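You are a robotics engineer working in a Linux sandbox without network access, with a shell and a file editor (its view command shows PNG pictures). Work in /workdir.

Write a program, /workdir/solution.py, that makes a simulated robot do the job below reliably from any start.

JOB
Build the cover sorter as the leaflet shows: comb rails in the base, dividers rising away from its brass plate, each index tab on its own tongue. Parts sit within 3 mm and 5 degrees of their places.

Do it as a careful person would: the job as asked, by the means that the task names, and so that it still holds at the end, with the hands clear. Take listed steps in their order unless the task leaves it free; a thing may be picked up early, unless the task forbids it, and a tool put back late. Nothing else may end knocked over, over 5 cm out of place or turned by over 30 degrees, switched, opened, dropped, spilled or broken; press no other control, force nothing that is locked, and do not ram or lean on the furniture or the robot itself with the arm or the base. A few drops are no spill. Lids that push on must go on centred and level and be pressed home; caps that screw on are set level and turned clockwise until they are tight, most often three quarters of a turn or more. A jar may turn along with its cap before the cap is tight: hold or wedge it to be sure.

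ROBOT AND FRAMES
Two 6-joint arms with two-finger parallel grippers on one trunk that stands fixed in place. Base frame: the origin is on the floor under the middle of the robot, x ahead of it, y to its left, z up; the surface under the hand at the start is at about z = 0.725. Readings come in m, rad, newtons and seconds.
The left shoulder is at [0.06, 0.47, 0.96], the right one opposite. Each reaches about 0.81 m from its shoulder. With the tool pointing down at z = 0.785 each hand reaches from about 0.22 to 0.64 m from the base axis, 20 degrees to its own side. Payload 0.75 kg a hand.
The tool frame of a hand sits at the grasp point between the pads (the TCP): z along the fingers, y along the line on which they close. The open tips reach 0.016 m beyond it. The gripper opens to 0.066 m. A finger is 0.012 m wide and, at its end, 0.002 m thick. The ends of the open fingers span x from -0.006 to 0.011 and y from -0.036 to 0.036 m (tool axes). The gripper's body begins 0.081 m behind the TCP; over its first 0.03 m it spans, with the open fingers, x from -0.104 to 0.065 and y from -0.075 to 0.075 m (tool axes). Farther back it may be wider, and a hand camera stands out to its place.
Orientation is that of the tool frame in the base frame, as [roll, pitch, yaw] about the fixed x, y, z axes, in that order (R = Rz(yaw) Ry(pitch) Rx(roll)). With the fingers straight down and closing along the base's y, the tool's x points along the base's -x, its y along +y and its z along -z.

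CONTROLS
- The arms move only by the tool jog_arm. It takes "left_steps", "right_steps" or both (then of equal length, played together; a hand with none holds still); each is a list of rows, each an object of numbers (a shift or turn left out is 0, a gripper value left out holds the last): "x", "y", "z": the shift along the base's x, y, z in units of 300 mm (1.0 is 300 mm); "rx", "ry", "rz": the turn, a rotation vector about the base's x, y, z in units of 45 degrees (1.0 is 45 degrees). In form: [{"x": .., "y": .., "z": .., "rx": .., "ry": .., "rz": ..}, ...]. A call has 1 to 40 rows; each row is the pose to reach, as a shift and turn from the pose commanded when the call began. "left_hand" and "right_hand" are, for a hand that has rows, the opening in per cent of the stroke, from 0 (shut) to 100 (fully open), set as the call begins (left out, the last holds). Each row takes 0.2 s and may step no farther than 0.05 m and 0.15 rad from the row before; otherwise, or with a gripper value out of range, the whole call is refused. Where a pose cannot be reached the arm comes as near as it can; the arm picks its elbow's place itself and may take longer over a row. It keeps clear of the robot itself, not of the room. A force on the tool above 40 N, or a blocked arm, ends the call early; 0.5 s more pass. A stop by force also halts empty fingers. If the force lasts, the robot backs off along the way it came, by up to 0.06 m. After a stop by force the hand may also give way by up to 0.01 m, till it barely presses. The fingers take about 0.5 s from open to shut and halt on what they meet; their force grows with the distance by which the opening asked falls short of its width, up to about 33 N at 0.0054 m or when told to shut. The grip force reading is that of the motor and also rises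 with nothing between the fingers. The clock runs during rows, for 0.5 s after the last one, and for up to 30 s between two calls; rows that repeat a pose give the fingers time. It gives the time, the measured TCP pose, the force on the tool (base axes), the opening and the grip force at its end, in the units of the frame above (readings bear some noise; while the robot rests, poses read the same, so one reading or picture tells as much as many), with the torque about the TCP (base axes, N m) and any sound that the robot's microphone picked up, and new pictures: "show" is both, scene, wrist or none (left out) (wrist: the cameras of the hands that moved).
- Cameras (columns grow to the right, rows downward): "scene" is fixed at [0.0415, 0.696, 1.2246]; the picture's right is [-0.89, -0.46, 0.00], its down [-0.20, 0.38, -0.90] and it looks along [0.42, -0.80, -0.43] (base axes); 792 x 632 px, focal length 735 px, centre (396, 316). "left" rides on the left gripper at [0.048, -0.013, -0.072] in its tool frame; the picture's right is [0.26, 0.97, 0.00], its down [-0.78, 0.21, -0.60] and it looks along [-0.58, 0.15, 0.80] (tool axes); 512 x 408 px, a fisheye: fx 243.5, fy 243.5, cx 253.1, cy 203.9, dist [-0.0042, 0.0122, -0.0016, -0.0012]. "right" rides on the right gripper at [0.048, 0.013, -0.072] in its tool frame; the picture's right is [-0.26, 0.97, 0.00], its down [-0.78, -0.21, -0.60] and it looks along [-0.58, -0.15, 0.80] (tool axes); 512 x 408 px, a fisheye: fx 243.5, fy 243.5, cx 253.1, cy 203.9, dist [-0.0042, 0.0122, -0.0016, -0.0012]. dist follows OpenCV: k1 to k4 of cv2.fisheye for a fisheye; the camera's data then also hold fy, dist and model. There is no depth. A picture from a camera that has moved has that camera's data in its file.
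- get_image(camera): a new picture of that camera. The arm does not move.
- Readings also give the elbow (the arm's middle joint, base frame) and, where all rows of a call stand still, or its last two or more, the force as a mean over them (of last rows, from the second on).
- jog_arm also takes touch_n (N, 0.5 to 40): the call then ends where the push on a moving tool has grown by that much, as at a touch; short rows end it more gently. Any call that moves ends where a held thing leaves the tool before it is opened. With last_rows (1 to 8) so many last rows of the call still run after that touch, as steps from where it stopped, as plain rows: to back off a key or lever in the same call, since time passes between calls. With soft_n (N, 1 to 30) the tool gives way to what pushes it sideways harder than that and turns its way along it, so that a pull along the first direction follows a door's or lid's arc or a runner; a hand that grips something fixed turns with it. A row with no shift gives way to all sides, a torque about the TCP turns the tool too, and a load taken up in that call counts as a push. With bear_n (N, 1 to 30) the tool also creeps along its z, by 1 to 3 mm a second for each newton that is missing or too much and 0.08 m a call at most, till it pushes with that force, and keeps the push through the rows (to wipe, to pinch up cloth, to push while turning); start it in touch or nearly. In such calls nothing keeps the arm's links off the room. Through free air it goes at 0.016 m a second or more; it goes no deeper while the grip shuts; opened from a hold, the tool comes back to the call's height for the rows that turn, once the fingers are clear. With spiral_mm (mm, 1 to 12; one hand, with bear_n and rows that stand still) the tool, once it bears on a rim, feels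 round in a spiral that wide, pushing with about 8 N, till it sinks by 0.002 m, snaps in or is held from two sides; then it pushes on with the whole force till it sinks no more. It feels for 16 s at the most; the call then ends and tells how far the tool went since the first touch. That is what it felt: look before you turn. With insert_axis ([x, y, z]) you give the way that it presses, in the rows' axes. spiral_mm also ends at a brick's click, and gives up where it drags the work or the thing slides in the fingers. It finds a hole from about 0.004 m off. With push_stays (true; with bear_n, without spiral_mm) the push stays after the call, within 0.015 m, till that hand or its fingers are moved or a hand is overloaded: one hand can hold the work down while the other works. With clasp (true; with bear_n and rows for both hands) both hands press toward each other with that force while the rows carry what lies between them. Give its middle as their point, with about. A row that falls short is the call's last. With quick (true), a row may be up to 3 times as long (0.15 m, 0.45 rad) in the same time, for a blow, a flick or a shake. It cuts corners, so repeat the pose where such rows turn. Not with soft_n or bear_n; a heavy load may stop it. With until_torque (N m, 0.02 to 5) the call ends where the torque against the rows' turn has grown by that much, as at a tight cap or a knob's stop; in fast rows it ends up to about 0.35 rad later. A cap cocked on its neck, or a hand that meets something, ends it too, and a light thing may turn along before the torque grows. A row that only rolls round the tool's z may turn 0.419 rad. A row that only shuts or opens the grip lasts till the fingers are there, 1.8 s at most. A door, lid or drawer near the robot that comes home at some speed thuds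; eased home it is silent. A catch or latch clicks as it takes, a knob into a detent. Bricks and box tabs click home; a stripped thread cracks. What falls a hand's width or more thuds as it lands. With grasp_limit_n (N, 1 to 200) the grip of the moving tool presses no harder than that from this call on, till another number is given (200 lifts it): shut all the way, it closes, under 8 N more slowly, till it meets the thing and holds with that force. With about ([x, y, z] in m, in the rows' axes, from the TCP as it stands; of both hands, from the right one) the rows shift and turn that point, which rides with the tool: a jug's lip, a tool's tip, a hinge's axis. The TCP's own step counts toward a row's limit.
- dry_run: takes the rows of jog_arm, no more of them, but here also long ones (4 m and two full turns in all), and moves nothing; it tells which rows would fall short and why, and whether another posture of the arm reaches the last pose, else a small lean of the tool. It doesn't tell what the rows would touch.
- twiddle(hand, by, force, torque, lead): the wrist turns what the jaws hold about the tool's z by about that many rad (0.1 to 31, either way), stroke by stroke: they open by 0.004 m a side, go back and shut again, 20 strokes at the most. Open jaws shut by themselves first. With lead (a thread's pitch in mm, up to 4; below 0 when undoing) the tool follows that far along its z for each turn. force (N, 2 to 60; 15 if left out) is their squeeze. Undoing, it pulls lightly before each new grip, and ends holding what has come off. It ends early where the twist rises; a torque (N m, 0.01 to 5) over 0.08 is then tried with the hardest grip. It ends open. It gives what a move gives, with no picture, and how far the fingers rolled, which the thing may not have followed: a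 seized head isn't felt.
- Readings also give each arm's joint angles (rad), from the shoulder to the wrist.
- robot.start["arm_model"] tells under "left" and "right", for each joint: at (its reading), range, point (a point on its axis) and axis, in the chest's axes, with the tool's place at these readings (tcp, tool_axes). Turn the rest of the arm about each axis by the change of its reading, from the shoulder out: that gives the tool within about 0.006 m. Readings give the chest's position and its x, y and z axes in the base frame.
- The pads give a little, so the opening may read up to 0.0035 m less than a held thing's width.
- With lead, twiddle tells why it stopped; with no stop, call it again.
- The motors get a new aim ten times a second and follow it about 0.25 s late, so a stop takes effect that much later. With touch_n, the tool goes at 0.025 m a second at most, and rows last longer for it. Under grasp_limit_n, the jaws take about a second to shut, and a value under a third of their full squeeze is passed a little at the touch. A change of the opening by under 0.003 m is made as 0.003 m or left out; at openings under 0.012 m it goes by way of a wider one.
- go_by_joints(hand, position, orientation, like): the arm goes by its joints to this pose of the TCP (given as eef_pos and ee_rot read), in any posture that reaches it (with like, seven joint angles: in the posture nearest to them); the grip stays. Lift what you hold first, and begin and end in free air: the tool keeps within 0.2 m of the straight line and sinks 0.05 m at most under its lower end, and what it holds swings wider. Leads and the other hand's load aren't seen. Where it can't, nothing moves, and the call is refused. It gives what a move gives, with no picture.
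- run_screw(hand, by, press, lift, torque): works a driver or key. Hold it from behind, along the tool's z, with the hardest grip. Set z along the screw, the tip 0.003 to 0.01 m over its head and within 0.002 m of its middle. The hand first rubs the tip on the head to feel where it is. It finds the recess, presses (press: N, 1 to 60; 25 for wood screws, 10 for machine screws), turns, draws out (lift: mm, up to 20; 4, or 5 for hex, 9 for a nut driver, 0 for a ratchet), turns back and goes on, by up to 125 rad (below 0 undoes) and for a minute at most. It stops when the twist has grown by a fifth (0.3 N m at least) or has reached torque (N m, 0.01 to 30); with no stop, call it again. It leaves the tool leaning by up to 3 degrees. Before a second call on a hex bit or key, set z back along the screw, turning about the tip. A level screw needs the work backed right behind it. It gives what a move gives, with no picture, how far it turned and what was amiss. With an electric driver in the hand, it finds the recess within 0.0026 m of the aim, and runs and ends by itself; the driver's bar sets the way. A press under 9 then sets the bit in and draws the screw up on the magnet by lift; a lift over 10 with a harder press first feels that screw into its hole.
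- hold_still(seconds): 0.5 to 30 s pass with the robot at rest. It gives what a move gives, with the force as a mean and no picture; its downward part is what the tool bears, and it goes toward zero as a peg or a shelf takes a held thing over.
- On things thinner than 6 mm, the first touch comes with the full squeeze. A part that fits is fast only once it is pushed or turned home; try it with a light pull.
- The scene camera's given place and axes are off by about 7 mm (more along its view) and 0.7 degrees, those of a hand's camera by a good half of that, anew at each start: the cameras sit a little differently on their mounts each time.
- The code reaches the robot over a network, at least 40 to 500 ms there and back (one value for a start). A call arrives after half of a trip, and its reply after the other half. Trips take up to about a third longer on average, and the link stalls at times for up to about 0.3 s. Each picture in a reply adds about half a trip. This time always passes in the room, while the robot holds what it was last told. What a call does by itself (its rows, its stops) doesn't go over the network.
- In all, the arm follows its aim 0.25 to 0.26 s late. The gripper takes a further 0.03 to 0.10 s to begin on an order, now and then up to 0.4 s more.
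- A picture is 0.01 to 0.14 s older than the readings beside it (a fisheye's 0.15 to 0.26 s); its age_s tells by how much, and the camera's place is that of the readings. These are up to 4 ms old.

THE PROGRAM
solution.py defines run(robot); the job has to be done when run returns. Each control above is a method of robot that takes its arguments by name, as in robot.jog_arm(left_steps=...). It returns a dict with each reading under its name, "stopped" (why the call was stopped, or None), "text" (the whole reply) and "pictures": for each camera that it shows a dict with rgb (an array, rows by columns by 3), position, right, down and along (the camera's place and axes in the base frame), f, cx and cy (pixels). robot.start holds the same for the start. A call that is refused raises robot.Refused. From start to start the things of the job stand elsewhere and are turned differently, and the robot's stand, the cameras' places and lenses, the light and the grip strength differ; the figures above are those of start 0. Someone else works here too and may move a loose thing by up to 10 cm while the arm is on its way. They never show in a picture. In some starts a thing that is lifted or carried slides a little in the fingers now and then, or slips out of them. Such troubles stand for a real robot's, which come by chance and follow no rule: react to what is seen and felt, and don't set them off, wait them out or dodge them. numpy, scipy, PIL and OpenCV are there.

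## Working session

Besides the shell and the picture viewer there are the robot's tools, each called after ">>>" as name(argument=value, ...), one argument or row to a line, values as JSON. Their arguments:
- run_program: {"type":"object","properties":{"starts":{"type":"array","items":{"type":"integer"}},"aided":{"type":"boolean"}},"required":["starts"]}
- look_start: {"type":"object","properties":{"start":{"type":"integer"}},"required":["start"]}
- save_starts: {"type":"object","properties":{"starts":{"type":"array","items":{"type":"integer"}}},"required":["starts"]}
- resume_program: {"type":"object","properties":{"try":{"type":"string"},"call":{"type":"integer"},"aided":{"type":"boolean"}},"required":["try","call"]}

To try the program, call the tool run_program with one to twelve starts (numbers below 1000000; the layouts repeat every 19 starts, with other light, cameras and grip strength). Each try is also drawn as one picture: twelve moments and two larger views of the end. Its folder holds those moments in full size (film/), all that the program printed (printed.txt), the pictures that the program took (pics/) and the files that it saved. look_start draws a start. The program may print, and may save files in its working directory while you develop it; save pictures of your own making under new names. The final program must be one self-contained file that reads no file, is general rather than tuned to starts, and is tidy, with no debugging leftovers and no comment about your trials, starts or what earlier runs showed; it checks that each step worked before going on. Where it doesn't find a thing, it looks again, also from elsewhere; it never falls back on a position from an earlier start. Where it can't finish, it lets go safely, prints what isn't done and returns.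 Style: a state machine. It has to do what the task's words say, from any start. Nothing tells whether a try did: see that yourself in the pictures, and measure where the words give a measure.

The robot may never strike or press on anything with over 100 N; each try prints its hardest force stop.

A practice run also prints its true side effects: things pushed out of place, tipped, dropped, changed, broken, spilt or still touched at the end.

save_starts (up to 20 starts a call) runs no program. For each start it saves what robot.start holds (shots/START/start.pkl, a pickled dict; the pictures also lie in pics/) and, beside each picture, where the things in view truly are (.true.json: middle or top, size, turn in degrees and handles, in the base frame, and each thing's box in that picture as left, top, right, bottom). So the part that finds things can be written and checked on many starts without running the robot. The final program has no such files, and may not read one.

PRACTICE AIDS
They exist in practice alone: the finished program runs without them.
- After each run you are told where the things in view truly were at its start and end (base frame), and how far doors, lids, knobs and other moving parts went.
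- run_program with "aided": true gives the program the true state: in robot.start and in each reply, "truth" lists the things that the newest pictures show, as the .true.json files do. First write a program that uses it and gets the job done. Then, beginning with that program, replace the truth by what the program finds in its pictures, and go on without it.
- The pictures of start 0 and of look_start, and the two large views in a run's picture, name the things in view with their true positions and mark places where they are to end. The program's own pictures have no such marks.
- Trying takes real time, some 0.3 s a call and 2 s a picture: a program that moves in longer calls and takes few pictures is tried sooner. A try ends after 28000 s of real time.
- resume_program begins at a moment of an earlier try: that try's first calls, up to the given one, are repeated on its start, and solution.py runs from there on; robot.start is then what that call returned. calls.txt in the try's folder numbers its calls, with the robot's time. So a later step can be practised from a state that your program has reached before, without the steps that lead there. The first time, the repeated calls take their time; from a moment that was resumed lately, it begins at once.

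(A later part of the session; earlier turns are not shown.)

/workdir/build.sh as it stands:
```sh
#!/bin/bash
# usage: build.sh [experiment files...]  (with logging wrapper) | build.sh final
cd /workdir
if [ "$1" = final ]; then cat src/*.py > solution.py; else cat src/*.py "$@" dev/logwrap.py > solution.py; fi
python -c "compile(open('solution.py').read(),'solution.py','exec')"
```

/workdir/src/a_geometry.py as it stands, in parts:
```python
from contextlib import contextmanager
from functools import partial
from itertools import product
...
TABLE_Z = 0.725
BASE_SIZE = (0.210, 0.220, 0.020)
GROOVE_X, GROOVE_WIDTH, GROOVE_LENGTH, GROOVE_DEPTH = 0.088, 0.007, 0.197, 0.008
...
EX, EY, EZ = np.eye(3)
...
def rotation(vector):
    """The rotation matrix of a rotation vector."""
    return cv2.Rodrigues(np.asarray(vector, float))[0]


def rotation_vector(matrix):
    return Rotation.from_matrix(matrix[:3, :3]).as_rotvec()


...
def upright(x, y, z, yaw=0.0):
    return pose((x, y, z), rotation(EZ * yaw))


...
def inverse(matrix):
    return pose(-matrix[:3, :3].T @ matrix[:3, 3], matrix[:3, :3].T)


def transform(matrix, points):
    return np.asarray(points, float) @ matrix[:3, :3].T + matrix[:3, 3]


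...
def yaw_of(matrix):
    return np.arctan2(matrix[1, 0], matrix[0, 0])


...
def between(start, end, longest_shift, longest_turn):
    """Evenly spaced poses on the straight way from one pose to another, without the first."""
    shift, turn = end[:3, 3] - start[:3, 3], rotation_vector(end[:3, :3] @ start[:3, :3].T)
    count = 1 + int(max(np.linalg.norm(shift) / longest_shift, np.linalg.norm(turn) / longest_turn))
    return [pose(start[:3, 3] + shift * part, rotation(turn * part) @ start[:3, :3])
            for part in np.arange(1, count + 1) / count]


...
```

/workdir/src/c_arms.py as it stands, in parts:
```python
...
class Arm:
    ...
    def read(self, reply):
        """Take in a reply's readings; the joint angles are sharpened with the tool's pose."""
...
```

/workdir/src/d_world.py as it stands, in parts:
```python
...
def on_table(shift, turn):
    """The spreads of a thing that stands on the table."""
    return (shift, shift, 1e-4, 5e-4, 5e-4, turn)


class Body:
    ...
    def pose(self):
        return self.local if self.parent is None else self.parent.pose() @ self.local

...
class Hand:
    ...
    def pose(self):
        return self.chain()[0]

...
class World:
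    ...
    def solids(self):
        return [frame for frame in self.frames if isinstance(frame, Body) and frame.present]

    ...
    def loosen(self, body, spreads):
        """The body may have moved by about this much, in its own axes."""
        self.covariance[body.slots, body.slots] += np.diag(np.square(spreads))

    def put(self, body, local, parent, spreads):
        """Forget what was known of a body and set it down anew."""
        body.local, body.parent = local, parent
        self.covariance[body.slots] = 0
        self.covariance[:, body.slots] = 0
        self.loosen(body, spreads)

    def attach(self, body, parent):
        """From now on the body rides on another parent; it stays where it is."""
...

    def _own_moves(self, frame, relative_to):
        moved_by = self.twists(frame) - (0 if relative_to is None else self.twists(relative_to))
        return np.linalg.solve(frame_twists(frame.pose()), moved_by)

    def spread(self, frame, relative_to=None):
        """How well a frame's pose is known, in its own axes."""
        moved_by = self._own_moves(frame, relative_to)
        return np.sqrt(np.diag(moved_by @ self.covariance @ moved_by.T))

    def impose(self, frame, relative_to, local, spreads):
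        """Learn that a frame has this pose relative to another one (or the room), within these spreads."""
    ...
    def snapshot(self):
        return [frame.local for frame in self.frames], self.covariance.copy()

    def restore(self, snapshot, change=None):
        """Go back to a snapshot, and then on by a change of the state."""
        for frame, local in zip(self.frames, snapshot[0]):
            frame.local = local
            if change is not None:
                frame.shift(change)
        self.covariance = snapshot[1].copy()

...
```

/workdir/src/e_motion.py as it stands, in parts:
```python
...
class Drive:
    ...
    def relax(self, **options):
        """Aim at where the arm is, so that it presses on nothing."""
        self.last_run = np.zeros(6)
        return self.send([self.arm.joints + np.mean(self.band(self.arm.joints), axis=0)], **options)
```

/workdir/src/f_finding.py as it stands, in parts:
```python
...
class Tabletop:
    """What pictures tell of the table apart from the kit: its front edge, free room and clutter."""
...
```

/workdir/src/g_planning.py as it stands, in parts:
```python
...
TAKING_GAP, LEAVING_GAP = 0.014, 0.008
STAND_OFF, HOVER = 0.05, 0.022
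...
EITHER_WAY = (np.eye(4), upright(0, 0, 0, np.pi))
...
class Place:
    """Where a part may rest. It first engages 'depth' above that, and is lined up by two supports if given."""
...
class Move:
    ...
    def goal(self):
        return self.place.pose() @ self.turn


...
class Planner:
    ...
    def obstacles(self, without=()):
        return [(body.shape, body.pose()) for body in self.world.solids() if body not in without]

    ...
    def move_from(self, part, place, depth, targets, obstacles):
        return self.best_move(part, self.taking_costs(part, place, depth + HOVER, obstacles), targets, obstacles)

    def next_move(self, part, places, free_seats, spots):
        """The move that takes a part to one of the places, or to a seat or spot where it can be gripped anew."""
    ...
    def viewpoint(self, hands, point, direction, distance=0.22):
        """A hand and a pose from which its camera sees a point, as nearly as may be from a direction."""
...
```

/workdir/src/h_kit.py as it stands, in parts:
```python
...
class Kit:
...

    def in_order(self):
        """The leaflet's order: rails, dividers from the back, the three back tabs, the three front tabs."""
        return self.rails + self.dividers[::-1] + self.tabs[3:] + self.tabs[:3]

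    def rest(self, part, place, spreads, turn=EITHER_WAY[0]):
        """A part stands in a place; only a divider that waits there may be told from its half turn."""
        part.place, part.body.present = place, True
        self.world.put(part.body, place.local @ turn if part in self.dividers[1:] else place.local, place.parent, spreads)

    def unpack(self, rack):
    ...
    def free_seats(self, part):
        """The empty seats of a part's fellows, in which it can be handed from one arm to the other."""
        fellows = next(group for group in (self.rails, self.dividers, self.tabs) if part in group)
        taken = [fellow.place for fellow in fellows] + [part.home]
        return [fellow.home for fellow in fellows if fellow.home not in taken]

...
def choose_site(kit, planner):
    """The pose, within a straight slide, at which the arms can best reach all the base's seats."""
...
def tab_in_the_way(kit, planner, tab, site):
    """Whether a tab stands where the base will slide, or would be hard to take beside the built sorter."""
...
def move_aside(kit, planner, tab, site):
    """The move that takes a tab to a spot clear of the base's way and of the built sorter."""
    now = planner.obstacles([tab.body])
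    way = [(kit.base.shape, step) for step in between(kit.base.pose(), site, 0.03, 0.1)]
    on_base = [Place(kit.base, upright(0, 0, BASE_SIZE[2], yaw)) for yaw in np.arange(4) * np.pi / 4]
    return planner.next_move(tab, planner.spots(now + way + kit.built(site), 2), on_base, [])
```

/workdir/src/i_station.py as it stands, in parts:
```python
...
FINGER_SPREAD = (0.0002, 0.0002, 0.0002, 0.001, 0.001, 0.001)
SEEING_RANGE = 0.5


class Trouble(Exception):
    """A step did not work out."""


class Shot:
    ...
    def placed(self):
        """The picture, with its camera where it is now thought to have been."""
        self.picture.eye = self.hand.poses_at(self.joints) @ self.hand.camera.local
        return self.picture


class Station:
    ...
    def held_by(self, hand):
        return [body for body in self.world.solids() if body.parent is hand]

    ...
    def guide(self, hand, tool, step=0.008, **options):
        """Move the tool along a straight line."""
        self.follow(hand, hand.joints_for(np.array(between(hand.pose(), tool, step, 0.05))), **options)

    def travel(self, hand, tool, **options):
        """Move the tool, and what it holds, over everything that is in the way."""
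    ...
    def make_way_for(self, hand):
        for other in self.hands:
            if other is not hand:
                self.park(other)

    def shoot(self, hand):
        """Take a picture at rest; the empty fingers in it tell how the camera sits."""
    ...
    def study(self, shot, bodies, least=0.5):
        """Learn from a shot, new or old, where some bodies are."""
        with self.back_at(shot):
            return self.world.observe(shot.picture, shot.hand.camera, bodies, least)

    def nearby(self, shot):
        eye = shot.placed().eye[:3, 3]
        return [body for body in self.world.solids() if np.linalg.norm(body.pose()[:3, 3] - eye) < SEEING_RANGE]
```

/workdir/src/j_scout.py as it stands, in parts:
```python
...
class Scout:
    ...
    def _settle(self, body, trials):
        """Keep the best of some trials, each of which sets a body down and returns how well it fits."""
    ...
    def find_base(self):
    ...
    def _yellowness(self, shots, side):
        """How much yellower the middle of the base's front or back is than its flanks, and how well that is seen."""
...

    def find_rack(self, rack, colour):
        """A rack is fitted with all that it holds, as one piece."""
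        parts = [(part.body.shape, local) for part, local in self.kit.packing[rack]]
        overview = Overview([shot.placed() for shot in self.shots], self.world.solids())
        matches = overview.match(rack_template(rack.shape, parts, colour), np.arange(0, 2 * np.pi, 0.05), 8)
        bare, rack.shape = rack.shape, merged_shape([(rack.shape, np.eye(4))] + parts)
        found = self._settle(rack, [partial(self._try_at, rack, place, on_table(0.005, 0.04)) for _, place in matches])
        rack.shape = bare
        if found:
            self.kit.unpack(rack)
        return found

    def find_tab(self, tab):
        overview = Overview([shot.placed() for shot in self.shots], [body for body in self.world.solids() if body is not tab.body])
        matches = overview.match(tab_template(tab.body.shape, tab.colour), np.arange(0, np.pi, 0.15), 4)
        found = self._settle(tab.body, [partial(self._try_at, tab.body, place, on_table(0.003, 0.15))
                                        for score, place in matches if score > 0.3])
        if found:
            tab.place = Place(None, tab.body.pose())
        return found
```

```bash
cd /workdir && python - <<'E'
def sub(p,a,b):
    s=open(p).read(); assert s.count(a)>=1,(p,a); open(p,'w').write(s.replace(a,b))
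sub('src/a_geometry.py',"from functools import partial","from enum import Enum, auto\nfrom functools import partial")
s=open('src/i_station.py').read()
s+='''
    def look(self, hand, needed=()):
        """Learn from a new picture; what is needed, and is not where it should be, is sought a little way off."""
        shot = self.shoot(hand)
        for body in self.held_by(hand):
            self.world.loosen(body, SLIP_SPREAD)
        report = self.study(shot, self.nearby(shot))
        for body, spreads in needed:
            for scale in (1, 2.5):
                if report.get(body, (0,))[0] < SURE_FIT:
                    before = self.world.snapshot()
                    self.world.loosen(body, scale * np.array(spreads))
                    fit = self.study(shot, [body])[body]
                    if fit[0] > report.get(body, (0,))[0] + 0.05:
                        report[body] = fit
                    else:
                        self.world.restore(before)
            if report.get(body, (0,))[0] < 0.5:
                raise Trouble(f"the {body.name} is not where it should be", body)
        return shot
'''
s=s.replace("SEEING_RANGE = 0.5\n","SLIP_SPREAD = (0.0005, 0, 0.0005, 0, 0.005, 0)\nSEEING_RANGE, SURE_FIT = 0.5, 0.75\n")
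s=s.replace('''    """A step did not work out."""
''','''    """A step did not work out; maybe a body was lost from sight."""

    def __init__(self, text, lost=None):
        super().__init__(text)
        self.lost = lost
''')
open('src/i_station.py','w').write(s)
s=open('src/j_scout.py').read()
s=s.replace('''    def find_rack(self''','''    def find_front(self):
        """Turn the base's frame so that the brass plate is at its front; look closer till that is plain."""
        base, shots = self.kit.base, list(self.shots)
        for looks_left in range(4, -1, -1):
            (front, front_seen), (back, back_seen) = (self._yellowness(shots, side) for side in (-1, 1))
            if abs(front - back) > 0.1 and (front_seen if front > back else back_seen) > 1.8 or not looks_left:
                break
            side = -1 if front_seen < back_seen else 1
            hand, tool = self.station.planner.viewpoint(
                self.station.hands, transform(base.pose(), (0, side * (BASE_SIZE[1] / 2 + 0.002), BASE_SIZE[2] / 2)),
                base.pose()[:3, :3] @ (0, side, 0.9))
            if hand is not None:
                self.station.make_way_for(hand)
                self.station.travel(hand, tool)
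                shots.append(self.station.look(hand))
        evidence = min(front_seen, 3) * (front - 0.08) - min(back_seen, 3) * (back - 0.08)
        if evidence < 0:
            self.world.turn_frame(base, EITHER_WAY[1])
        return abs(evidence) > 0.1

    def find_rack(self''')
s=s.replace('''        found = self._settle(tab.body, [partial(self._try_at, tab.body, place, on_table(0.003, 0.15))
                                        for score, place in matches if score > 0.3])
''','''        found = self._settle(tab.body, [partial(self._try_at, tab.body, place, on_table(0.003, 0.15))
                                        for score, place in matches if score > max(0.5, matches[0][0] - 0.12)])
''')
open('src/j_scout.py','w').write(s)
sub('src/d_world.py','''    def _own_moves(''','''    def turn_frame(self, body, turn):
        """Describe a body that is the same after a turn by the turned frame."""
        change = np.eye(len(self.covariance))
        change[body.slots, body.slots] = np.kron(np.eye(2), turn[:3, :3].T)
        body.local, self.covariance = body.local @ turn, change @ self.covariance @ change.T

    def _own_moves(''')
E
cat > src/k_seating.py <<'E'


# --------------------------------------------------------------------------------------
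# Seating: a held part is lined up by eye, lowered, and lifted and tried again where it catches
# --------------------------------------------------------------------------------------
IN_HAND = (0.003, 0.0002, 0.002, 0.002, 0.04, 0.002)
NUDGED = on_table(0.002, 0.015)


class Seating:
    """The lead foot is the one on the camera's side; offsets and heights are that foot's, from its goal."""

    def __init__(self, station, part, move):
        self.station, self.world, self.part, self.move, self.hand = station, station.world, part, move, move.hand
        self.side = np.sign(inverse(part.body.local)[0, 0]) or 1.0
        self.foot = pose(EX * self.side * part.span / 2)

    def offset(self):
        """The lead foot's offset along and across the part, its height, and the other foot's."""
        seen = inverse(self.move.goal()) @ self.part.body.pose()
        lead, trail = transform(seen, np.outer((1, -1), self.foot[:3, 3]))
        return np.r_[(lead - self.foot[:3, 3]) * (self.side, 1, 1), trail[2]]

    def wanted(self, along, across, height, trailing=None):
        tilt = 0 if trailing is None else self.side * (trailing - height) / self.part.span
        return self.move.goal() @ self.foot @ pose((along * self.side, across, height), rotation(EY * tilt)) @ inverse(self.foot)

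    def bring(self, place, step=0.004, **options):
        self.station.guide(self.hand, place @ inverse(self.part.body.local), step, **options)

    def look(self):
        needed = [(self.part.body, IN_HAND)]
        if self.move.place.parent is not None:
            self.world.loosen(self.move.place.parent, on_table(0.0003, 0.001))
        return self.station.look(self.hand, needed)

    def line_up(self, along, across, height, trailing=None, within=0.0004, rounds=6):
        """Correct by the readings until the lead foot is where it is wanted."""
        for _ in range(rounds):
            place = self.wanted(along, across, height, trailing)
            off = inverse(place @ self.foot) @ self.part.body.pose() @ self.foot
            if np.abs(off[:2, 3]).max() < within and abs(off[2, 3]) < 0.002 and abs(yaw_of(off)) * self.part.span < 3 * within:
                return
            self.bring(place)

    def lower(self, along, across, height, trailing=None, stride=0.004):
        """Go down in strides for as long as the part follows."""
        level = self.offset()[2]
        rise = 0 if trailing is None else trailing - height
        while level > height + 1e-4:
            level = max(height, level - stride)
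            self.bring(self.wanted(along, across, level, level + rise if rise else None), 0.002, steady=True)
            if self.offset()[2] > level + 0.0035:
                return False
        return True

    def dither(self, attempt):
        """Offsets that try the aim first, and then ever farther to its sides."""
        return 0.0005 * ((attempt + 1) // 2) * (-1) ** attempt

    def seat_rail(self):
        """One corner goes into the groove first, and is pushed to the groove's end; then the rail is levelled."""
        gate, rise = GROOVE_DEPTH, 0.009
        self.line_up(-0.003, 0, gate + 0.008, gate + 0.008 + rise, 0.001)
        for attempt in range(12):
            across = self.dither(attempt % 7)
            self.look()
            self.line_up(-0.003, across, gate + 0.002, gate + 0.002 + rise)
            self.lower(-0.003, across, 0.002, 0.002 + rise)
            self.look()
            if self.offset()[2] < gate - 0.003:
                for along in (0.0005, 0.002):
                    self.bring(self.wanted(along, 0, 0.001, 0.001 + rise), 0.001, steady=True)
                for trailing in (0.006, 0.002, -0.002, -0.002):
                    self.bring(self.wanted(0.001, 0, min(trailing, -0.001), trailing), 0.002, steady=True)
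                self.look()
                if self.offset()[2:].max() < 0.002:
                    return
            self.bring(self.wanted(-0.002, 0, gate + 0.005, gate + 0.005 + rise))
        raise Trouble("the rail does not go into its groove")

    def seat_plainly(self, gates):
        """Level through each gate in turn."""
        self.line_up(0, 0, gates[0] + 0.008, None, 0.001)
        for gate in gates:
            for attempt in range(12):
                aside = self.dither(attempt % 7)
                along, across = (aside, 0) if gate < gates[0] else (aside * (attempt % 4 > 1), aside)
                self.look()
                self.line_up(along, across, gate + 0.003)
                self.lower(along, across, gate - 0.007)
                if self.offset()[2:].max() < gate - 0.003:
                    break
                self.bring(self.wanted(0, 0, gate + 0.004))
            else:
                raise Trouble(f"the {self.part.body.name} does not go in")
            below = [other for other in gates if other < gate]
            self.lower(0, 0, below[0] + 0.004 if below else -0.003)
        self.look()
        if self.offset()[2:].max() > 0.002:
            raise Trouble(f"the {self.part.body.name} does not go home")

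    def set_down(self):
        self.look()
        self.line_up(0, 0, 0.005, None, 0.002)
        self.lower(0, 0, -0.003, None, 0.003)
E
cat > src/l_builder.py <<'E'


# --------------------------------------------------------------------------------------
# The job, as a state machine
# --------------------------------------------------------------------------------------
class State(Enum):
    SURVEY = auto()
    CHOOSE = auto()
    APPROACH = auto()
    GRASP = auto()
    DRAW = auto()
    LIFT = auto()
    CARRY = auto()
    SEAT = auto()
    RELEASE = auto()
    DONE = auto()


class Builder:
    def __init__(self, robot):
        self.station = Station(robot)
        self.world, self.planner = self.station.world, self.station.planner
        self.kit = Kit(self.world)
        self.scout = Scout(self.station, self.kit)
        self.part = self.move = self.site = None
        self.draws_left = 4

    def run(self):
        state = State.SURVEY
        while state is not State.DONE:
            state = getattr(self, state.name.lower())()

    def survey(self):
        kit, scout = self.kit, self.scout
        scout.survey()
        if not (scout.find_base() and scout.find_rack(kit.rail_rack, "cherry") and scout.find_rack(kit.divider_rack, "plywood")):
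            raise Trouble("the kit is not found")
        if not all([scout.find_tab(tab) for tab in kit.tabs]):
            raise Trouble("a tab is not found")
        for shot in scout.shots:
            self.station.study(shot, self.station.nearby(shot))
        self.planner.tabletop = Tabletop([shot.placed() for shot in scout.shots], self.world.solids())
        if not scout.find_front():
            raise Trouble("the brass plate is not found")
        return State.CHOOSE

    def choose(self):
        kit, planner = self.kit, self.planner
        if self.draws_left:
            self.site = choose_site(kit, planner)
            for tab in kit.tabs:
                if tab_in_the_way(kit, planner, tab, self.site):
                    self.part, self.move = tab, move_aside(kit, planner, tab, self.site)
                    if self.move.hand is not None:
                        return State.APPROACH
            if not np.allclose(self.site, kit.base.pose(), atol=0.004):
                self.draws_left -= 1
                targets = Place(None, self.site, -HOVER, either_way=False).targets(0)
                self.part = kit.board
                self.move = planner.move_from(kit.board, kit.base.pose(), -HOVER, targets, planner.obstacles([kit.base]))
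                if self.move.hand is not None:
                    return State.APPROACH
            self.draws_left = 0
        self.part = next((part for part in kit.in_order() if part.place is not part.home), None)
        if self.part is None:
            return State.DONE
        spots = planner.spots(planner.obstacles([self.part.body])) if self.part.colour else []
        self.move = planner.next_move(self.part, [self.part.home], kit.free_seats(self.part), spots)
        if self.move.hand is None:
            raise Trouble(f"no hand can move the {self.part.body.name}")
        return State.APPROACH

    def approach(self):
        station, hand, body, grips = self.station, self.move.hand, self.part.body, self.part.grips
        take, needed = grips.takes[self.move.grip], [(body, on_table(0.004, 0.05))]
        station.make_way_for(hand)
        station.travel(hand, body.pose() @ take @ pose(-EZ * STAND_OFF), opening=grips.openings[self.move.grip])
        station.look(hand, needed)
        near = pose(-EZ * (0.01 if self.part is self.kit.board else 0.025))
        station.guide(hand, body.pose() @ take @ near)
        station.look(hand, needed)
        for _ in range(3):
            if abs((inverse(hand.pose()) @ body.pose() @ take)[1, 3]) > 0.0008:
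                station.guide(hand, body.pose() @ take @ near)
        station.guide(hand, body.pose() @ take, 0.005)
        for _ in range(2):
            if np.linalg.norm((inverse(hand.pose()) @ body.pose() @ take)[:3, 3]) > 0.002:
                station.guide(hand, body.pose() @ take, steady=True)
        return State.GRASP

    def grasp(self):
        hand, body, grips = self.move.hand, self.part.body, self.part.grips
        hand.drive.relax(opening=0.0, hold=3)
        if not -0.0036 < hand.arm.opening - grips.widths[self.move.grip] < 0.002:
            raise Trouble(f"the {body.name} is not between the fingers")
        if self.part is self.kit.board:
            return State.DRAW
        self.world.attach(body, hand)
        self.world.loosen(body, (0.0007, 0.003, 0.0003, 0.03, 0.005, 0.3 if self.part.colour else 0.02))
        for _ in range(2):
            self.world.impose(hand, body, grips.tools[self.move.grip], (1, 0.0003, 1, 0.005, 1, 0.005))
        return State.LIFT

    def draw(self):
        station, hand, base = self.station, self.move.hand, self.kit.base
        grip = inverse(base.pose()) @ hand.pose()
        for number, place in enumerate(between(base.pose(), self.site, 0.008, 0.03) + [self.site] * 2):
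            station.guide(hand, place @ grip, 0.003, steady=True)
            if number % 3 == 2:
                self.track_base(grip)
        hand.drive.relax()
        self.track_base(grip)
        hand.drive.relax(opening=self.part.grips.openings[self.move.grip], hold=3)
        station.guide(hand, hand.pose() @ pose(-EZ * STAND_OFF))
        self.world.loosen(base, NUDGED)
        station.look(hand, [(base, NUDGED)])
        return State.CHOOSE

    def track_base(self, grip):
        hand, base = self.move.hand, self.kit.base
        yaw = yaw_of(base.pose())
        middle = hand.pose()[:3, 3] - rotation(EZ * yaw) @ grip[:3, 3]
        self.world.put(base, upright(*middle[:2], TABLE_Z, yaw), None, (0.004, 0.006, 0.001, 0.01, 0.01, 0.05))
        self.station.look(hand, [(base, NUDGED)])

    def lift(self):
        hand = self.move.hand
        self.station.guide(hand, pose(EZ * (self.part.place.depth + HOVER)) @ hand.pose(), 0.005)
        self.part.place = None
        self.station.look(hand, [(self.part.body, IN_HAND)])
        return State.CARRY

    def carry(self):
        above = pose(EZ * (self.move.place.depth + HOVER)) @ self.move.goal()
        self.station.travel(self.move.hand, above @ inverse(self.part.body.local))
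        self.station.look(self.move.hand, [(self.part.body, IN_HAND)])
        return State.SEAT

    def seat(self):
        seating, depth = Seating(self.station, self.part, self.move), self.move.place.depth
        if not depth:
            seating.set_down()
        elif self.part in self.kit.rails:
            seating.seat_rail()
        else:
            seating.seat_plainly((depth,) if self.part.colour else (depth, depth / 2))
        return State.RELEASE

    def release(self):
        hand, part, place = self.move.hand, self.part, self.move.place
        hand.drive.relax()
        seated = part.body.pose()
        hand.drive.relax(opening=part.grips.widths[self.move.grip] + LEAVING_GAP, hold=3)
        if place.parent is None:
            self.kit.rest(part, Place(None, upright(*seated[:2, 3], TABLE_Z, yaw_of(seated))), on_table(0.002, 0.1))
        else:
            self.kit.rest(part, place, part.play, self.move.turn)
        self.station.guide(hand, hand.pose() @ pose(-EZ * STAND_OFF), 0.006)
        self.station.look(hand, [(part.body, IN_HAND)])
        return State.CHOOSE


def run(robot):
    Builder(robot).run()
E
python - <<'E'
p='/workdir/src/h_kit.py'; s=open(p).read()
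old=s[s.index("    def in_order"):s.index("    def rest(")]
new='''    def in_order(self):
        """The leaflet's order: rails, dividers from the back, the three back tabs, the three front tabs.

        The rail farther from the left arm goes first, so that the other groove is free to hand it over in.
        """
        rails = sorted(self.rails, key=lambda rail: rail.home.pose()[1, 3])
        return rails + self.dividers[::-1] + self.tabs[3:] + self.tabs[:3]

'''
open(p,'w').write(s.replace(old,new))
E
cat > dev/trace.py <<'E'


# ---- dev tracing ----
TR=[]; STOP_AFTER=globals().get('STOP_AFTER')
def _note(st,*a): TR.append('%d %.0f '%(len(getattr(st.robot,'log',[]))-1,st.reply.get('clock',0))+' '.join(str(x) for x in a))
def _mm(v): return '['+' '.join('%.1f'%(1000*x) for x in v)+']'
def _wrap_state(name):
    f=getattr(Builder,name)
    def g(s):
        r=f(s)
        ex=''
        if name=='choose' and s.part is not None and s.move is not None and s.move.hand is not None:
            m=s.move; ex='%s %s grip %d cost %.1f home %s goal %s %.0f'%(s.part.body.name,m.hand.name,m.grip,m.cost,m.place is s.part.home,_mm(m.goal()[:3,3]),np.degrees(yaw_of(m.goal())))
        if name in('approach','grasp','lift','carry'):
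            o=s.part.grips.tools[s.move.grip]; d=inverse(o)@inverse(s.part.body.pose())@s.move.hand.pose(); ex='tool off %s %s w %.1f'%(_mm(d[:3,3]),_mm(rotation_vector(d)),1000*s.move.hand.arm.opening)
        if name in('draw','survey'): ex='base %s %.1f'%(_mm(s.kit.base.pose()[:3,3]),np.degrees(yaw_of(s.kit.base.pose())))
        if name=='release' and s.move.place.parent is not None:
            d=inverse(s.part.place.local)@s.part.body.local; ex='rest %s %s'%(_mm(d[:3,3]),_mm(rotation_vector(d)))
        _note(s.station,name.upper(),'->',r.name,ex)
        if name=='choose' and STOP_AFTER and STOP_AFTER(s): return State.DONE
        return r
    setattr(Builder,name,g)
for _s in State:
    if hasattr(Builder,_s.name.lower()): _wrap_state(_s.name.lower())
_bring=Seating.bring
def _b(s,place,*a,**k):
    _bring(s,place,*a,**k); g=inverse(s.move.goal()); w=transform(g@place,s.foot[:3,3])-s.foot[:3,3]; d=inverse(place)@s.part.body.pose()
    _note(s.station,'   steady' if k.get('steady') else '   bring ',_mm(w*(s.side,1,1)),'got',_mm(s.offset()),'rot',_mm(rotation_vector(d)))
Seating.bring=_b
_slook=Seating.look
def _l(s,*a,**k):
    r=_slook(s,*a,**k); _note(s.station,'   look -> ',_mm(s.offset()),'yaw %.1f'%(1000*yaw_of(inverse(s.move.goal())@s.part.body.pose())),'sd',_mm(s.world.spread(s.part.body,s.move.place.parent))); return r
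Seating.look=_l
_study=Station.study
def _st(s,shot,bodies,least=0.5):
    r=_study(s,shot,bodies,least)
    if least==0.5: _note(s,'      fit',' '.join('%s:%d/%d'%(b.name.replace('divider ','d').replace(' tab','').replace('comb ','').replace(' rack','R'),100*a,n) for b,(a,n) in r.items() if n>=9))
    return r
Station.study=_st
_tb_=Builder.track_base
def _t(s,*a):
    _tb_(s,*a); _note(s.station,'   base',_mm(s.kit.base.pose()[:3,3]),'%.1f'%np.degrees(yaw_of(s.kit.base.pose())),'hand',_mm(s.move.hand.pose()[:3,3]),'w %.1f'%(1000*s.move.hand.arm.opening))
Builder.track_base=_t
_run0=run
def run(robot):
    try: _run0(robot)
    finally: open('trace.txt','w').write('\n'.join(TR)+'\n'); print([t for t in TR if '->' in t and 'look' not in t][-1:])
E
cat > dev/e8.py <<'E'

STOP_AFTER=lambda s: s.part is s.kit.dividers[4]
E
./build.sh dev/e8.py dev/trace.py
```

```text
(no output)
```

>>> run_program(
  starts=[1,4,6,7],
  aided=true,
)

```text
start 1: the program ran to its end; ended at 44 s after 20 calls; force stops 0; side effects: none; picture: runs/011_start1/film.png
truly, at the start (base frame, m): sorter base middle [0.375, -0.044, 0.735], turned -65.0 degrees; comb rail middle [0.384, 0.197, 0.759], turned 7.0 degrees; comb rail middle [0.39, 0.153, 0.759], turned 7.0 degrees; plywood divider middle [0.329, -0.314, 0.763], turned -90.0 degrees; plywood divider middle [0.291, -0.314, 0.773], turned -90.0 degrees; red index tab middle [0.366, 0.268, 0.738], turned 54.0 degrees; plywood divider middle [0.405, -0.314, 0.779], turned -90.0 degrees; orange index tab middle [0.375, 0.444, 0.738], turned 128.0 degrees; plywood divider middle [0.481, -0.314, 0.784], turned -90.0 degrees; yellow index tab middle [0.524, 0.169, 0.738], turned 28.0 degrees; plywood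 divider middle [0.367, -0.314, 0.79], turned -90.0 degrees; green index tab middle [0.545, 0.113, 0.738], turned -93.0 degrees; plywood divider middle [0.519, -0.314, 0.795], turned -90.0 degrees; blue index tab middle [0.271, 0.308, 0.738], turned 131.0 degrees; plywood divider middle [0.443, -0.314, 0.801], turned -90.0 degrees; purple index tab middle [0.294, 0.411, 0.738], turned -77.0 degrees
truly, at the end (base frame, m): sorter base middle [0.375, -0.044, 0.735], turned -65.0 degrees; comb rail middle [0.384, 0.197, 0.759], turned 7.0 degrees; comb rail middle [0.39, 0.153, 0.759], turned 7.0 degrees; plywood divider middle [0.329, -0.314, 0.763], turned -90.0 degrees; plywood divider middle [0.291, -0.314, 0.773], turned -90.0 degrees; red index tab middle [0.366, 0.268, 0.738], turned 54.0 degrees; plywood divider middle [0.405, -0.314, 0.779], turned -90.0 degrees; orange index tab middle [0.375, 0.444, 0.738], turned 128.0 degrees; plywood divider middle [0.481, -0.314, 0.784], turned -90.0 degrees; yellow index tab middle [0.524, 0.169, 0.738], turned 28.0 degrees; plywood divider middle [0.367, -0.314, 0.79], turned -90.0 degrees; green index tab middle [0.545, 0.113, 0.738], turned -93.0 degrees; plywood divider middle [0.519, -0.314, 0.795], turned -90.0 degrees; blue index tab middle [0.271, 0.308, 0.738], turned 131.0 degrees; plywood divider middle [0.443, -0.314, 0.801], turned -90.0 degrees; purple index tab middle [0.294, 0.411, 0.738], turned -77.0 degrees
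[]
Traceback (most recent call last):
  File "solution.py", line 2074, in run
    try: _real_run(w)
         ~~~~~~~~~^^^
  File "solution.py", line 2055, in run
    try: _run0(robot)
         ~~~~~^^^^^^^
  File "solution.py", line 2007, in run
    Builder(robot).run()
    ~~~~~~~~~~~~~~~~~~^^
  File "solution.py", line 1874, in run
    state = getattr(self, state.name.lower())()
  File "solution.py", line 2019, in g
    r=f(s)
  File "solution.py", line 1887, in survey
    raise Trouble("the brass plate is not found")
<run_path>.Trouble: the brass plate is not found

wall 106 cpu 27

start 4: the program ran to its end; ended at 157 s after 61 calls; force stops 0; side effects: comb is still touched; comb does not stay where it was left; picture: runs/011_start4/film.png
truly, at the start (base frame, m): sorter base middle [0.464, -0.046, 0.735], turned -97.0 degrees; comb rail middle [0.44, 0.157, 0.759], turned 0.0 degrees; comb rail middle [0.44, 0.113, 0.759], turned 0.0 degrees; plywood divider middle [0.331, -0.356, 0.763], turned -90.0 degrees; plywood divider middle [0.293, -0.356, 0.773], turned -90.0 degrees; red index tab middle [0.597, 0.355, 0.738], turned 153.0 degrees; plywood divider middle [0.407, -0.356, 0.779], turned -90.0 degrees; orange index tab middle [0.466, 0.284, 0.738], turned 17.0 degrees; plywood divider middle [0.483, -0.356, 0.784], turned -90.0 degrees; yellow index tab middle [0.575, 0.244, 0.738], turned -35.0 degrees; plywood divider middle [0.369, -0.356, 0.79], turned -90.0 degrees; green index tab middle [0.39, 0.211, 0.738], turned 161.0 degrees; plywood divider middle [0.521, -0.356, 0.795], turned -90.0 degrees; blue index tab middle [0.619, 0.121, 0.738], turned 177.0 degrees; plywood divider middle [0.445, -0.356, 0.801],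 turned -90.0 degrees; purple index tab middle [0.439, 0.33, 0.738], turned -97.0 degrees
truly, at the end (base frame, m): sorter base middle [0.39, -0.047, 0.735], turned -110.0 degrees; comb rail middle [0.44, 0.159, 0.759], turned 0.0 degrees; comb rail middle [0.359, -0.13, 0.801], turned -19.0 degrees; plywood divider middle [0.331, -0.356, 0.763], turned -90.0 degrees; plywood divider middle [0.293, -0.356, 0.773], turned -90.0 degrees; red index tab middle [0.597, 0.355, 0.738], turned 153.0 degrees; plywood divider middle [0.407, -0.356, 0.779], turned -90.0 degrees; orange index tab middle [0.466, 0.284, 0.738], turned 17.0 degrees; plywood divider middle [0.483, -0.356, 0.784], turned -90.0 degrees; yellow index tab middle [0.575, 0.244, 0.738], turned -35.0 degrees; plywood divider middle [0.369, -0.356, 0.79], turned -90.0 degrees; green index tab middle [0.39, 0.211, 0.738], turned 161.0 degrees; plywood divider middle [0.521, -0.356, 0.795], turned -90.0 degrees; blue index tab middle [0.619, 0.121, 0.738], turned 177.0 degrees; plywood divider middle [0.445, -0.356, 0.801], turned -90.0 degrees; purple index tab middle [0.439, 0.33, 0.738], turned -97.0 degrees
['60 152 LIFT -> CARRY tool off [-0.9 -0.1 0.0] [11.4 -7.0 -3.8] w 5.1']
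, line 2074, in run
    try: _real_run(w)
         ~~~~~~~~~^^^
  File "solution.py", line 2055, in run
    try: _run0(robot)
         ~~~~~^^^^^^^
  File "solution.py", line 2007, in run
    Builder(robot).run()
    ~~~~~~~~~~~~~~~~~~^^
  File "solution.py", line 1874, in run
    state = getattr(self, state.name.lower())()
  File "solution.py", line 2019, in g
    r=f(s)
  File "solution.py", line 1978, in carry
    self.station.travel(self.move.hand, above @ inverse(self.part.body.local))
    ~~~~~~~~~~~~~~~~~~~^^^^^^^^^^^^^^^^^^^^^^^^^^^^^^^^^^^^^^^^^^^^^^^^^^^^^^^
  File "solution.py", line 1536, in travel
    self.follow(hand, path[1:], **options)
    ~~~~~~~~~~~^^^^^^^^^^^^^^^^^^^^^^^^^^^
  File "solution.py", line 1515, in follow
    raise Trouble(f"the {hand.name} arm was stopped ({reply['stopped'] or 'out of reach'})")
<run_path>.Trouble: the left arm was stopped (out of reach)

wall 220 cpu 35

start 6: the program ran to its end; ended at 198 s after 82 calls; force stops 0; side effects: comb is still touched; picture: runs/011_start6/film.png
truly, at the start (base frame, m): sorter base middle [0.402, -0.04, 0.735], turned -90.0 degrees; comb rail middle [0.386, 0.158, 0.759], turned -4.0 degrees; comb rail middle [0.383, 0.114, 0.759], turned -4.0 degrees; plywood divider middle [0.338, -0.287, 0.763], turned -104.0 degrees; plywood divider middle [0.301, -0.278, 0.773], turned -104.0 degrees; red index tab middle [0.34, 0.346, 0.738], turned 136.0 degrees; plywood divider middle [0.411, -0.306, 0.779], turned -104.0 degrees; orange index tab middle [0.483, 0.282, 0.738], turned 177.0 degrees; plywood divider middle [0.485, -0.325, 0.784], turned -104.0 degrees; yellow index tab middle [0.539, 0.288, 0.738], turned 4.0 degrees; plywood divider middle [0.374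, -0.297, 0.79], turned -104.0 degrees; green index tab middle [0.313, 0.243, 0.738], turned 121.0 degrees; plywood divider middle [0.522, -0.334, 0.795], turned -104.0 degrees; blue index tab middle [0.523, 0.193, 0.738], turned -76.0 degrees; plywood divider middle [0.448, -0.315, 0.801], turned -104.0 degrees; purple index tab middle [0.5, 0.346, 0.738], turned -84.0 degrees
truly, at the end (base frame, m): sorter base middle [0.315, -0.014, 0.735], turned -94.0 degrees; comb rail middle [0.386, 0.159, 0.759], turned -4.0 degrees; comb rail middle [0.309, -0.102, 0.764], turned 176.0 degrees; plywood divider middle [0.338, -0.287, 0.763], turned -104.0 degrees; plywood divider middle [0.301, -0.278, 0.773], turned -104.0 degrees; plywood divider middle [0.411, -0.306, 0.779], turned -104.0 degrees; orange index tab middle [0.483, 0.282, 0.738], turned 177.0 degrees; plywood divider middle [0.485, -0.325, 0.784], turned -104.0 degrees; yellow index tab middle [0.539, 0.288, 0.738], turned 4.0 degrees; plywood divider middle [0.374, -0.297, 0.79], turned -104.0 degrees; plywood divider middle [0.522, -0.334, 0.795], turned -104.0 degrees; blue index tab middle [0.523, 0.193, 0.738], turned -76.0 degrees; plywood divider middle [0.448, -0.315, 0.801], turned -104.0 degrees; purple index tab middle [0.5, 0.346, 0.738], turned -84.0 degrees; large slotted holder middle [0.411, -0.306, 0.737], turned -104.0 degrees; small slotted holder middle [0.384, 0.137, 0.736], turned -4.0 degrees
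['70 182 CARRY -> SEAT tool off [0.8 -0.3 1.1] [0.3 2.9 -5.6] w 5.3']
^^^^^^^^^^^^^^^^^^^^^^^^^^^^^^^^^^^
  File "solution.py", line 2036, in _b
    _bring(s,place,*a,**k); g=inverse(s.move.goal()); w=transform(g@place,s.foot[:3,3])-s.foot[:3,3]; d=inverse(place)@s.part.body.pose()
    ~~~~~~^^^^^^^^^^^^^^^^
  File "solution.py", line 1766, in bring
    self.station.guide(self.hand, place @ inverse(self.part.body.local), step, **options)
    ~~~~~~~~~~~~~~~~~~^^^^^^^^^^^^^^^^^^^^^^^^^^^^^^^^^^^^^^^^^^^^^^^^^^^^^^^^^^^^^^^^^^^
  File "solution.py", line 1519, in guide
    self.follow(hand, hand.joints_for(np.array(between(hand.pose(), tool, step, 0.05))), **options)
    ~~~~~~~~~~~^^^^^^^^^^^^^^^^^^^^^^^^^^^^^^^^^^^^^^^^^^^^^^^^^^^^^^^^^^^^^^^^^^^^^^^^^^^^^^^^^^^^
  File "solution.py", line 1515, in follow
    raise Trouble(f"the {hand.name} arm was stopped ({reply['stopped'] or 'out of reach'})")
<run_path>.Trouble: the left arm was stopped (out of reach)

wall 286 cpu 38

start 7: the program ran to its end; ended at 548 s after 252 calls; force stops 0; side effects: none; picture: runs/011_start7/film.png
truly, at the start (base frame, m): sorter base middle [0.481, -0.005, 0.735], turned -84.0 degrees; comb rail middle [0.426, 0.233, 0.759], turned 10.0 degrees; comb rail middle [0.434, 0.19, 0.759], turned 10.0 degrees; plywood divider middle [0.396, -0.266, 0.763], turned -110.0 degrees; plywood divider middle [0.36, -0.254, 0.773], turned -110.0 degrees; red index tab middle [0.51, 0.432, 0.738], turned -8.0 degrees; plywood divider middle [0.467, -0.292, 0.779], turned -110.0 degrees; orange index tab middle [0.573, 0.273, 0.738], turned 177.0 degrees; plywood divider middle [0.539, -0.318, 0.784], turned -110.0 degrees; yellow index tab middle [0.639, 0.34, 0.738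], turned -134.0 degrees; plywood divider middle [0.431, -0.279, 0.79], turned -110.0 degrees; green index tab middle [0.275, 0.028, 0.738], turned -55.0 degrees; plywood divider middle [0.574, -0.331, 0.795], turned -110.0 degrees; blue index tab middle [0.378, 0.301, 0.738], turned -82.0 degrees; plywood divider middle [0.503, -0.305, 0.801], turned -110.0 degrees; purple index tab middle [0.289, 0.352, 0.738], turned 18.0 degrees
truly, at the end (base frame, m): sorter base middle [0.365, 0.03, 0.735], turned -88.0 degrees; comb rail middle [0.362, 0.118, 0.761], turned -178.0 degrees; comb rail middle [0.368, -0.058, 0.761], turned -178.0 degrees; plywood divider middle [0.396, -0.266, 0.763], turned -110.0 degrees; plywood divider middle [0.36, -0.254, 0.773], turned -110.0 degrees; red index tab middle [0.51, 0.432, 0.738], turned -8.0 degrees; plywood divider middle [0.467, -0.292, 0.779], turned -110.0 degrees; orange index tab middle [0.573, 0.273, 0.738], turned 177.0 degrees; plywood divider middle [0.539, -0.318, 0.784], turned -110.0 degrees; yellow index tab middle [0.639, 0.34, 0.738], turned -134.0 degrees; plywood divider middle [0.431, -0.279, 0.79], turned -110.0 degrees; green index tab middle [0.448, 0.344, 0.738], turned 0.0 degrees; plywood divider middle [0.421, 0.032, 0.805], turned -88.0 degrees; blue index tab middle [0.378, 0.301, 0.738], turned -82.0 degrees; plywood divider middle [0.449, 0.033, 0.811], turned -88.0 degrees; purple index tab middle [0.289, 0.352, 0.738], turned 18.0 degrees
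['252 548 CHOOSE -> APPROACH divider 5 right grip 107 cost 1.2 home True goal [397.6 31.9 744.6] -88']
wall 810 cpu 51
```

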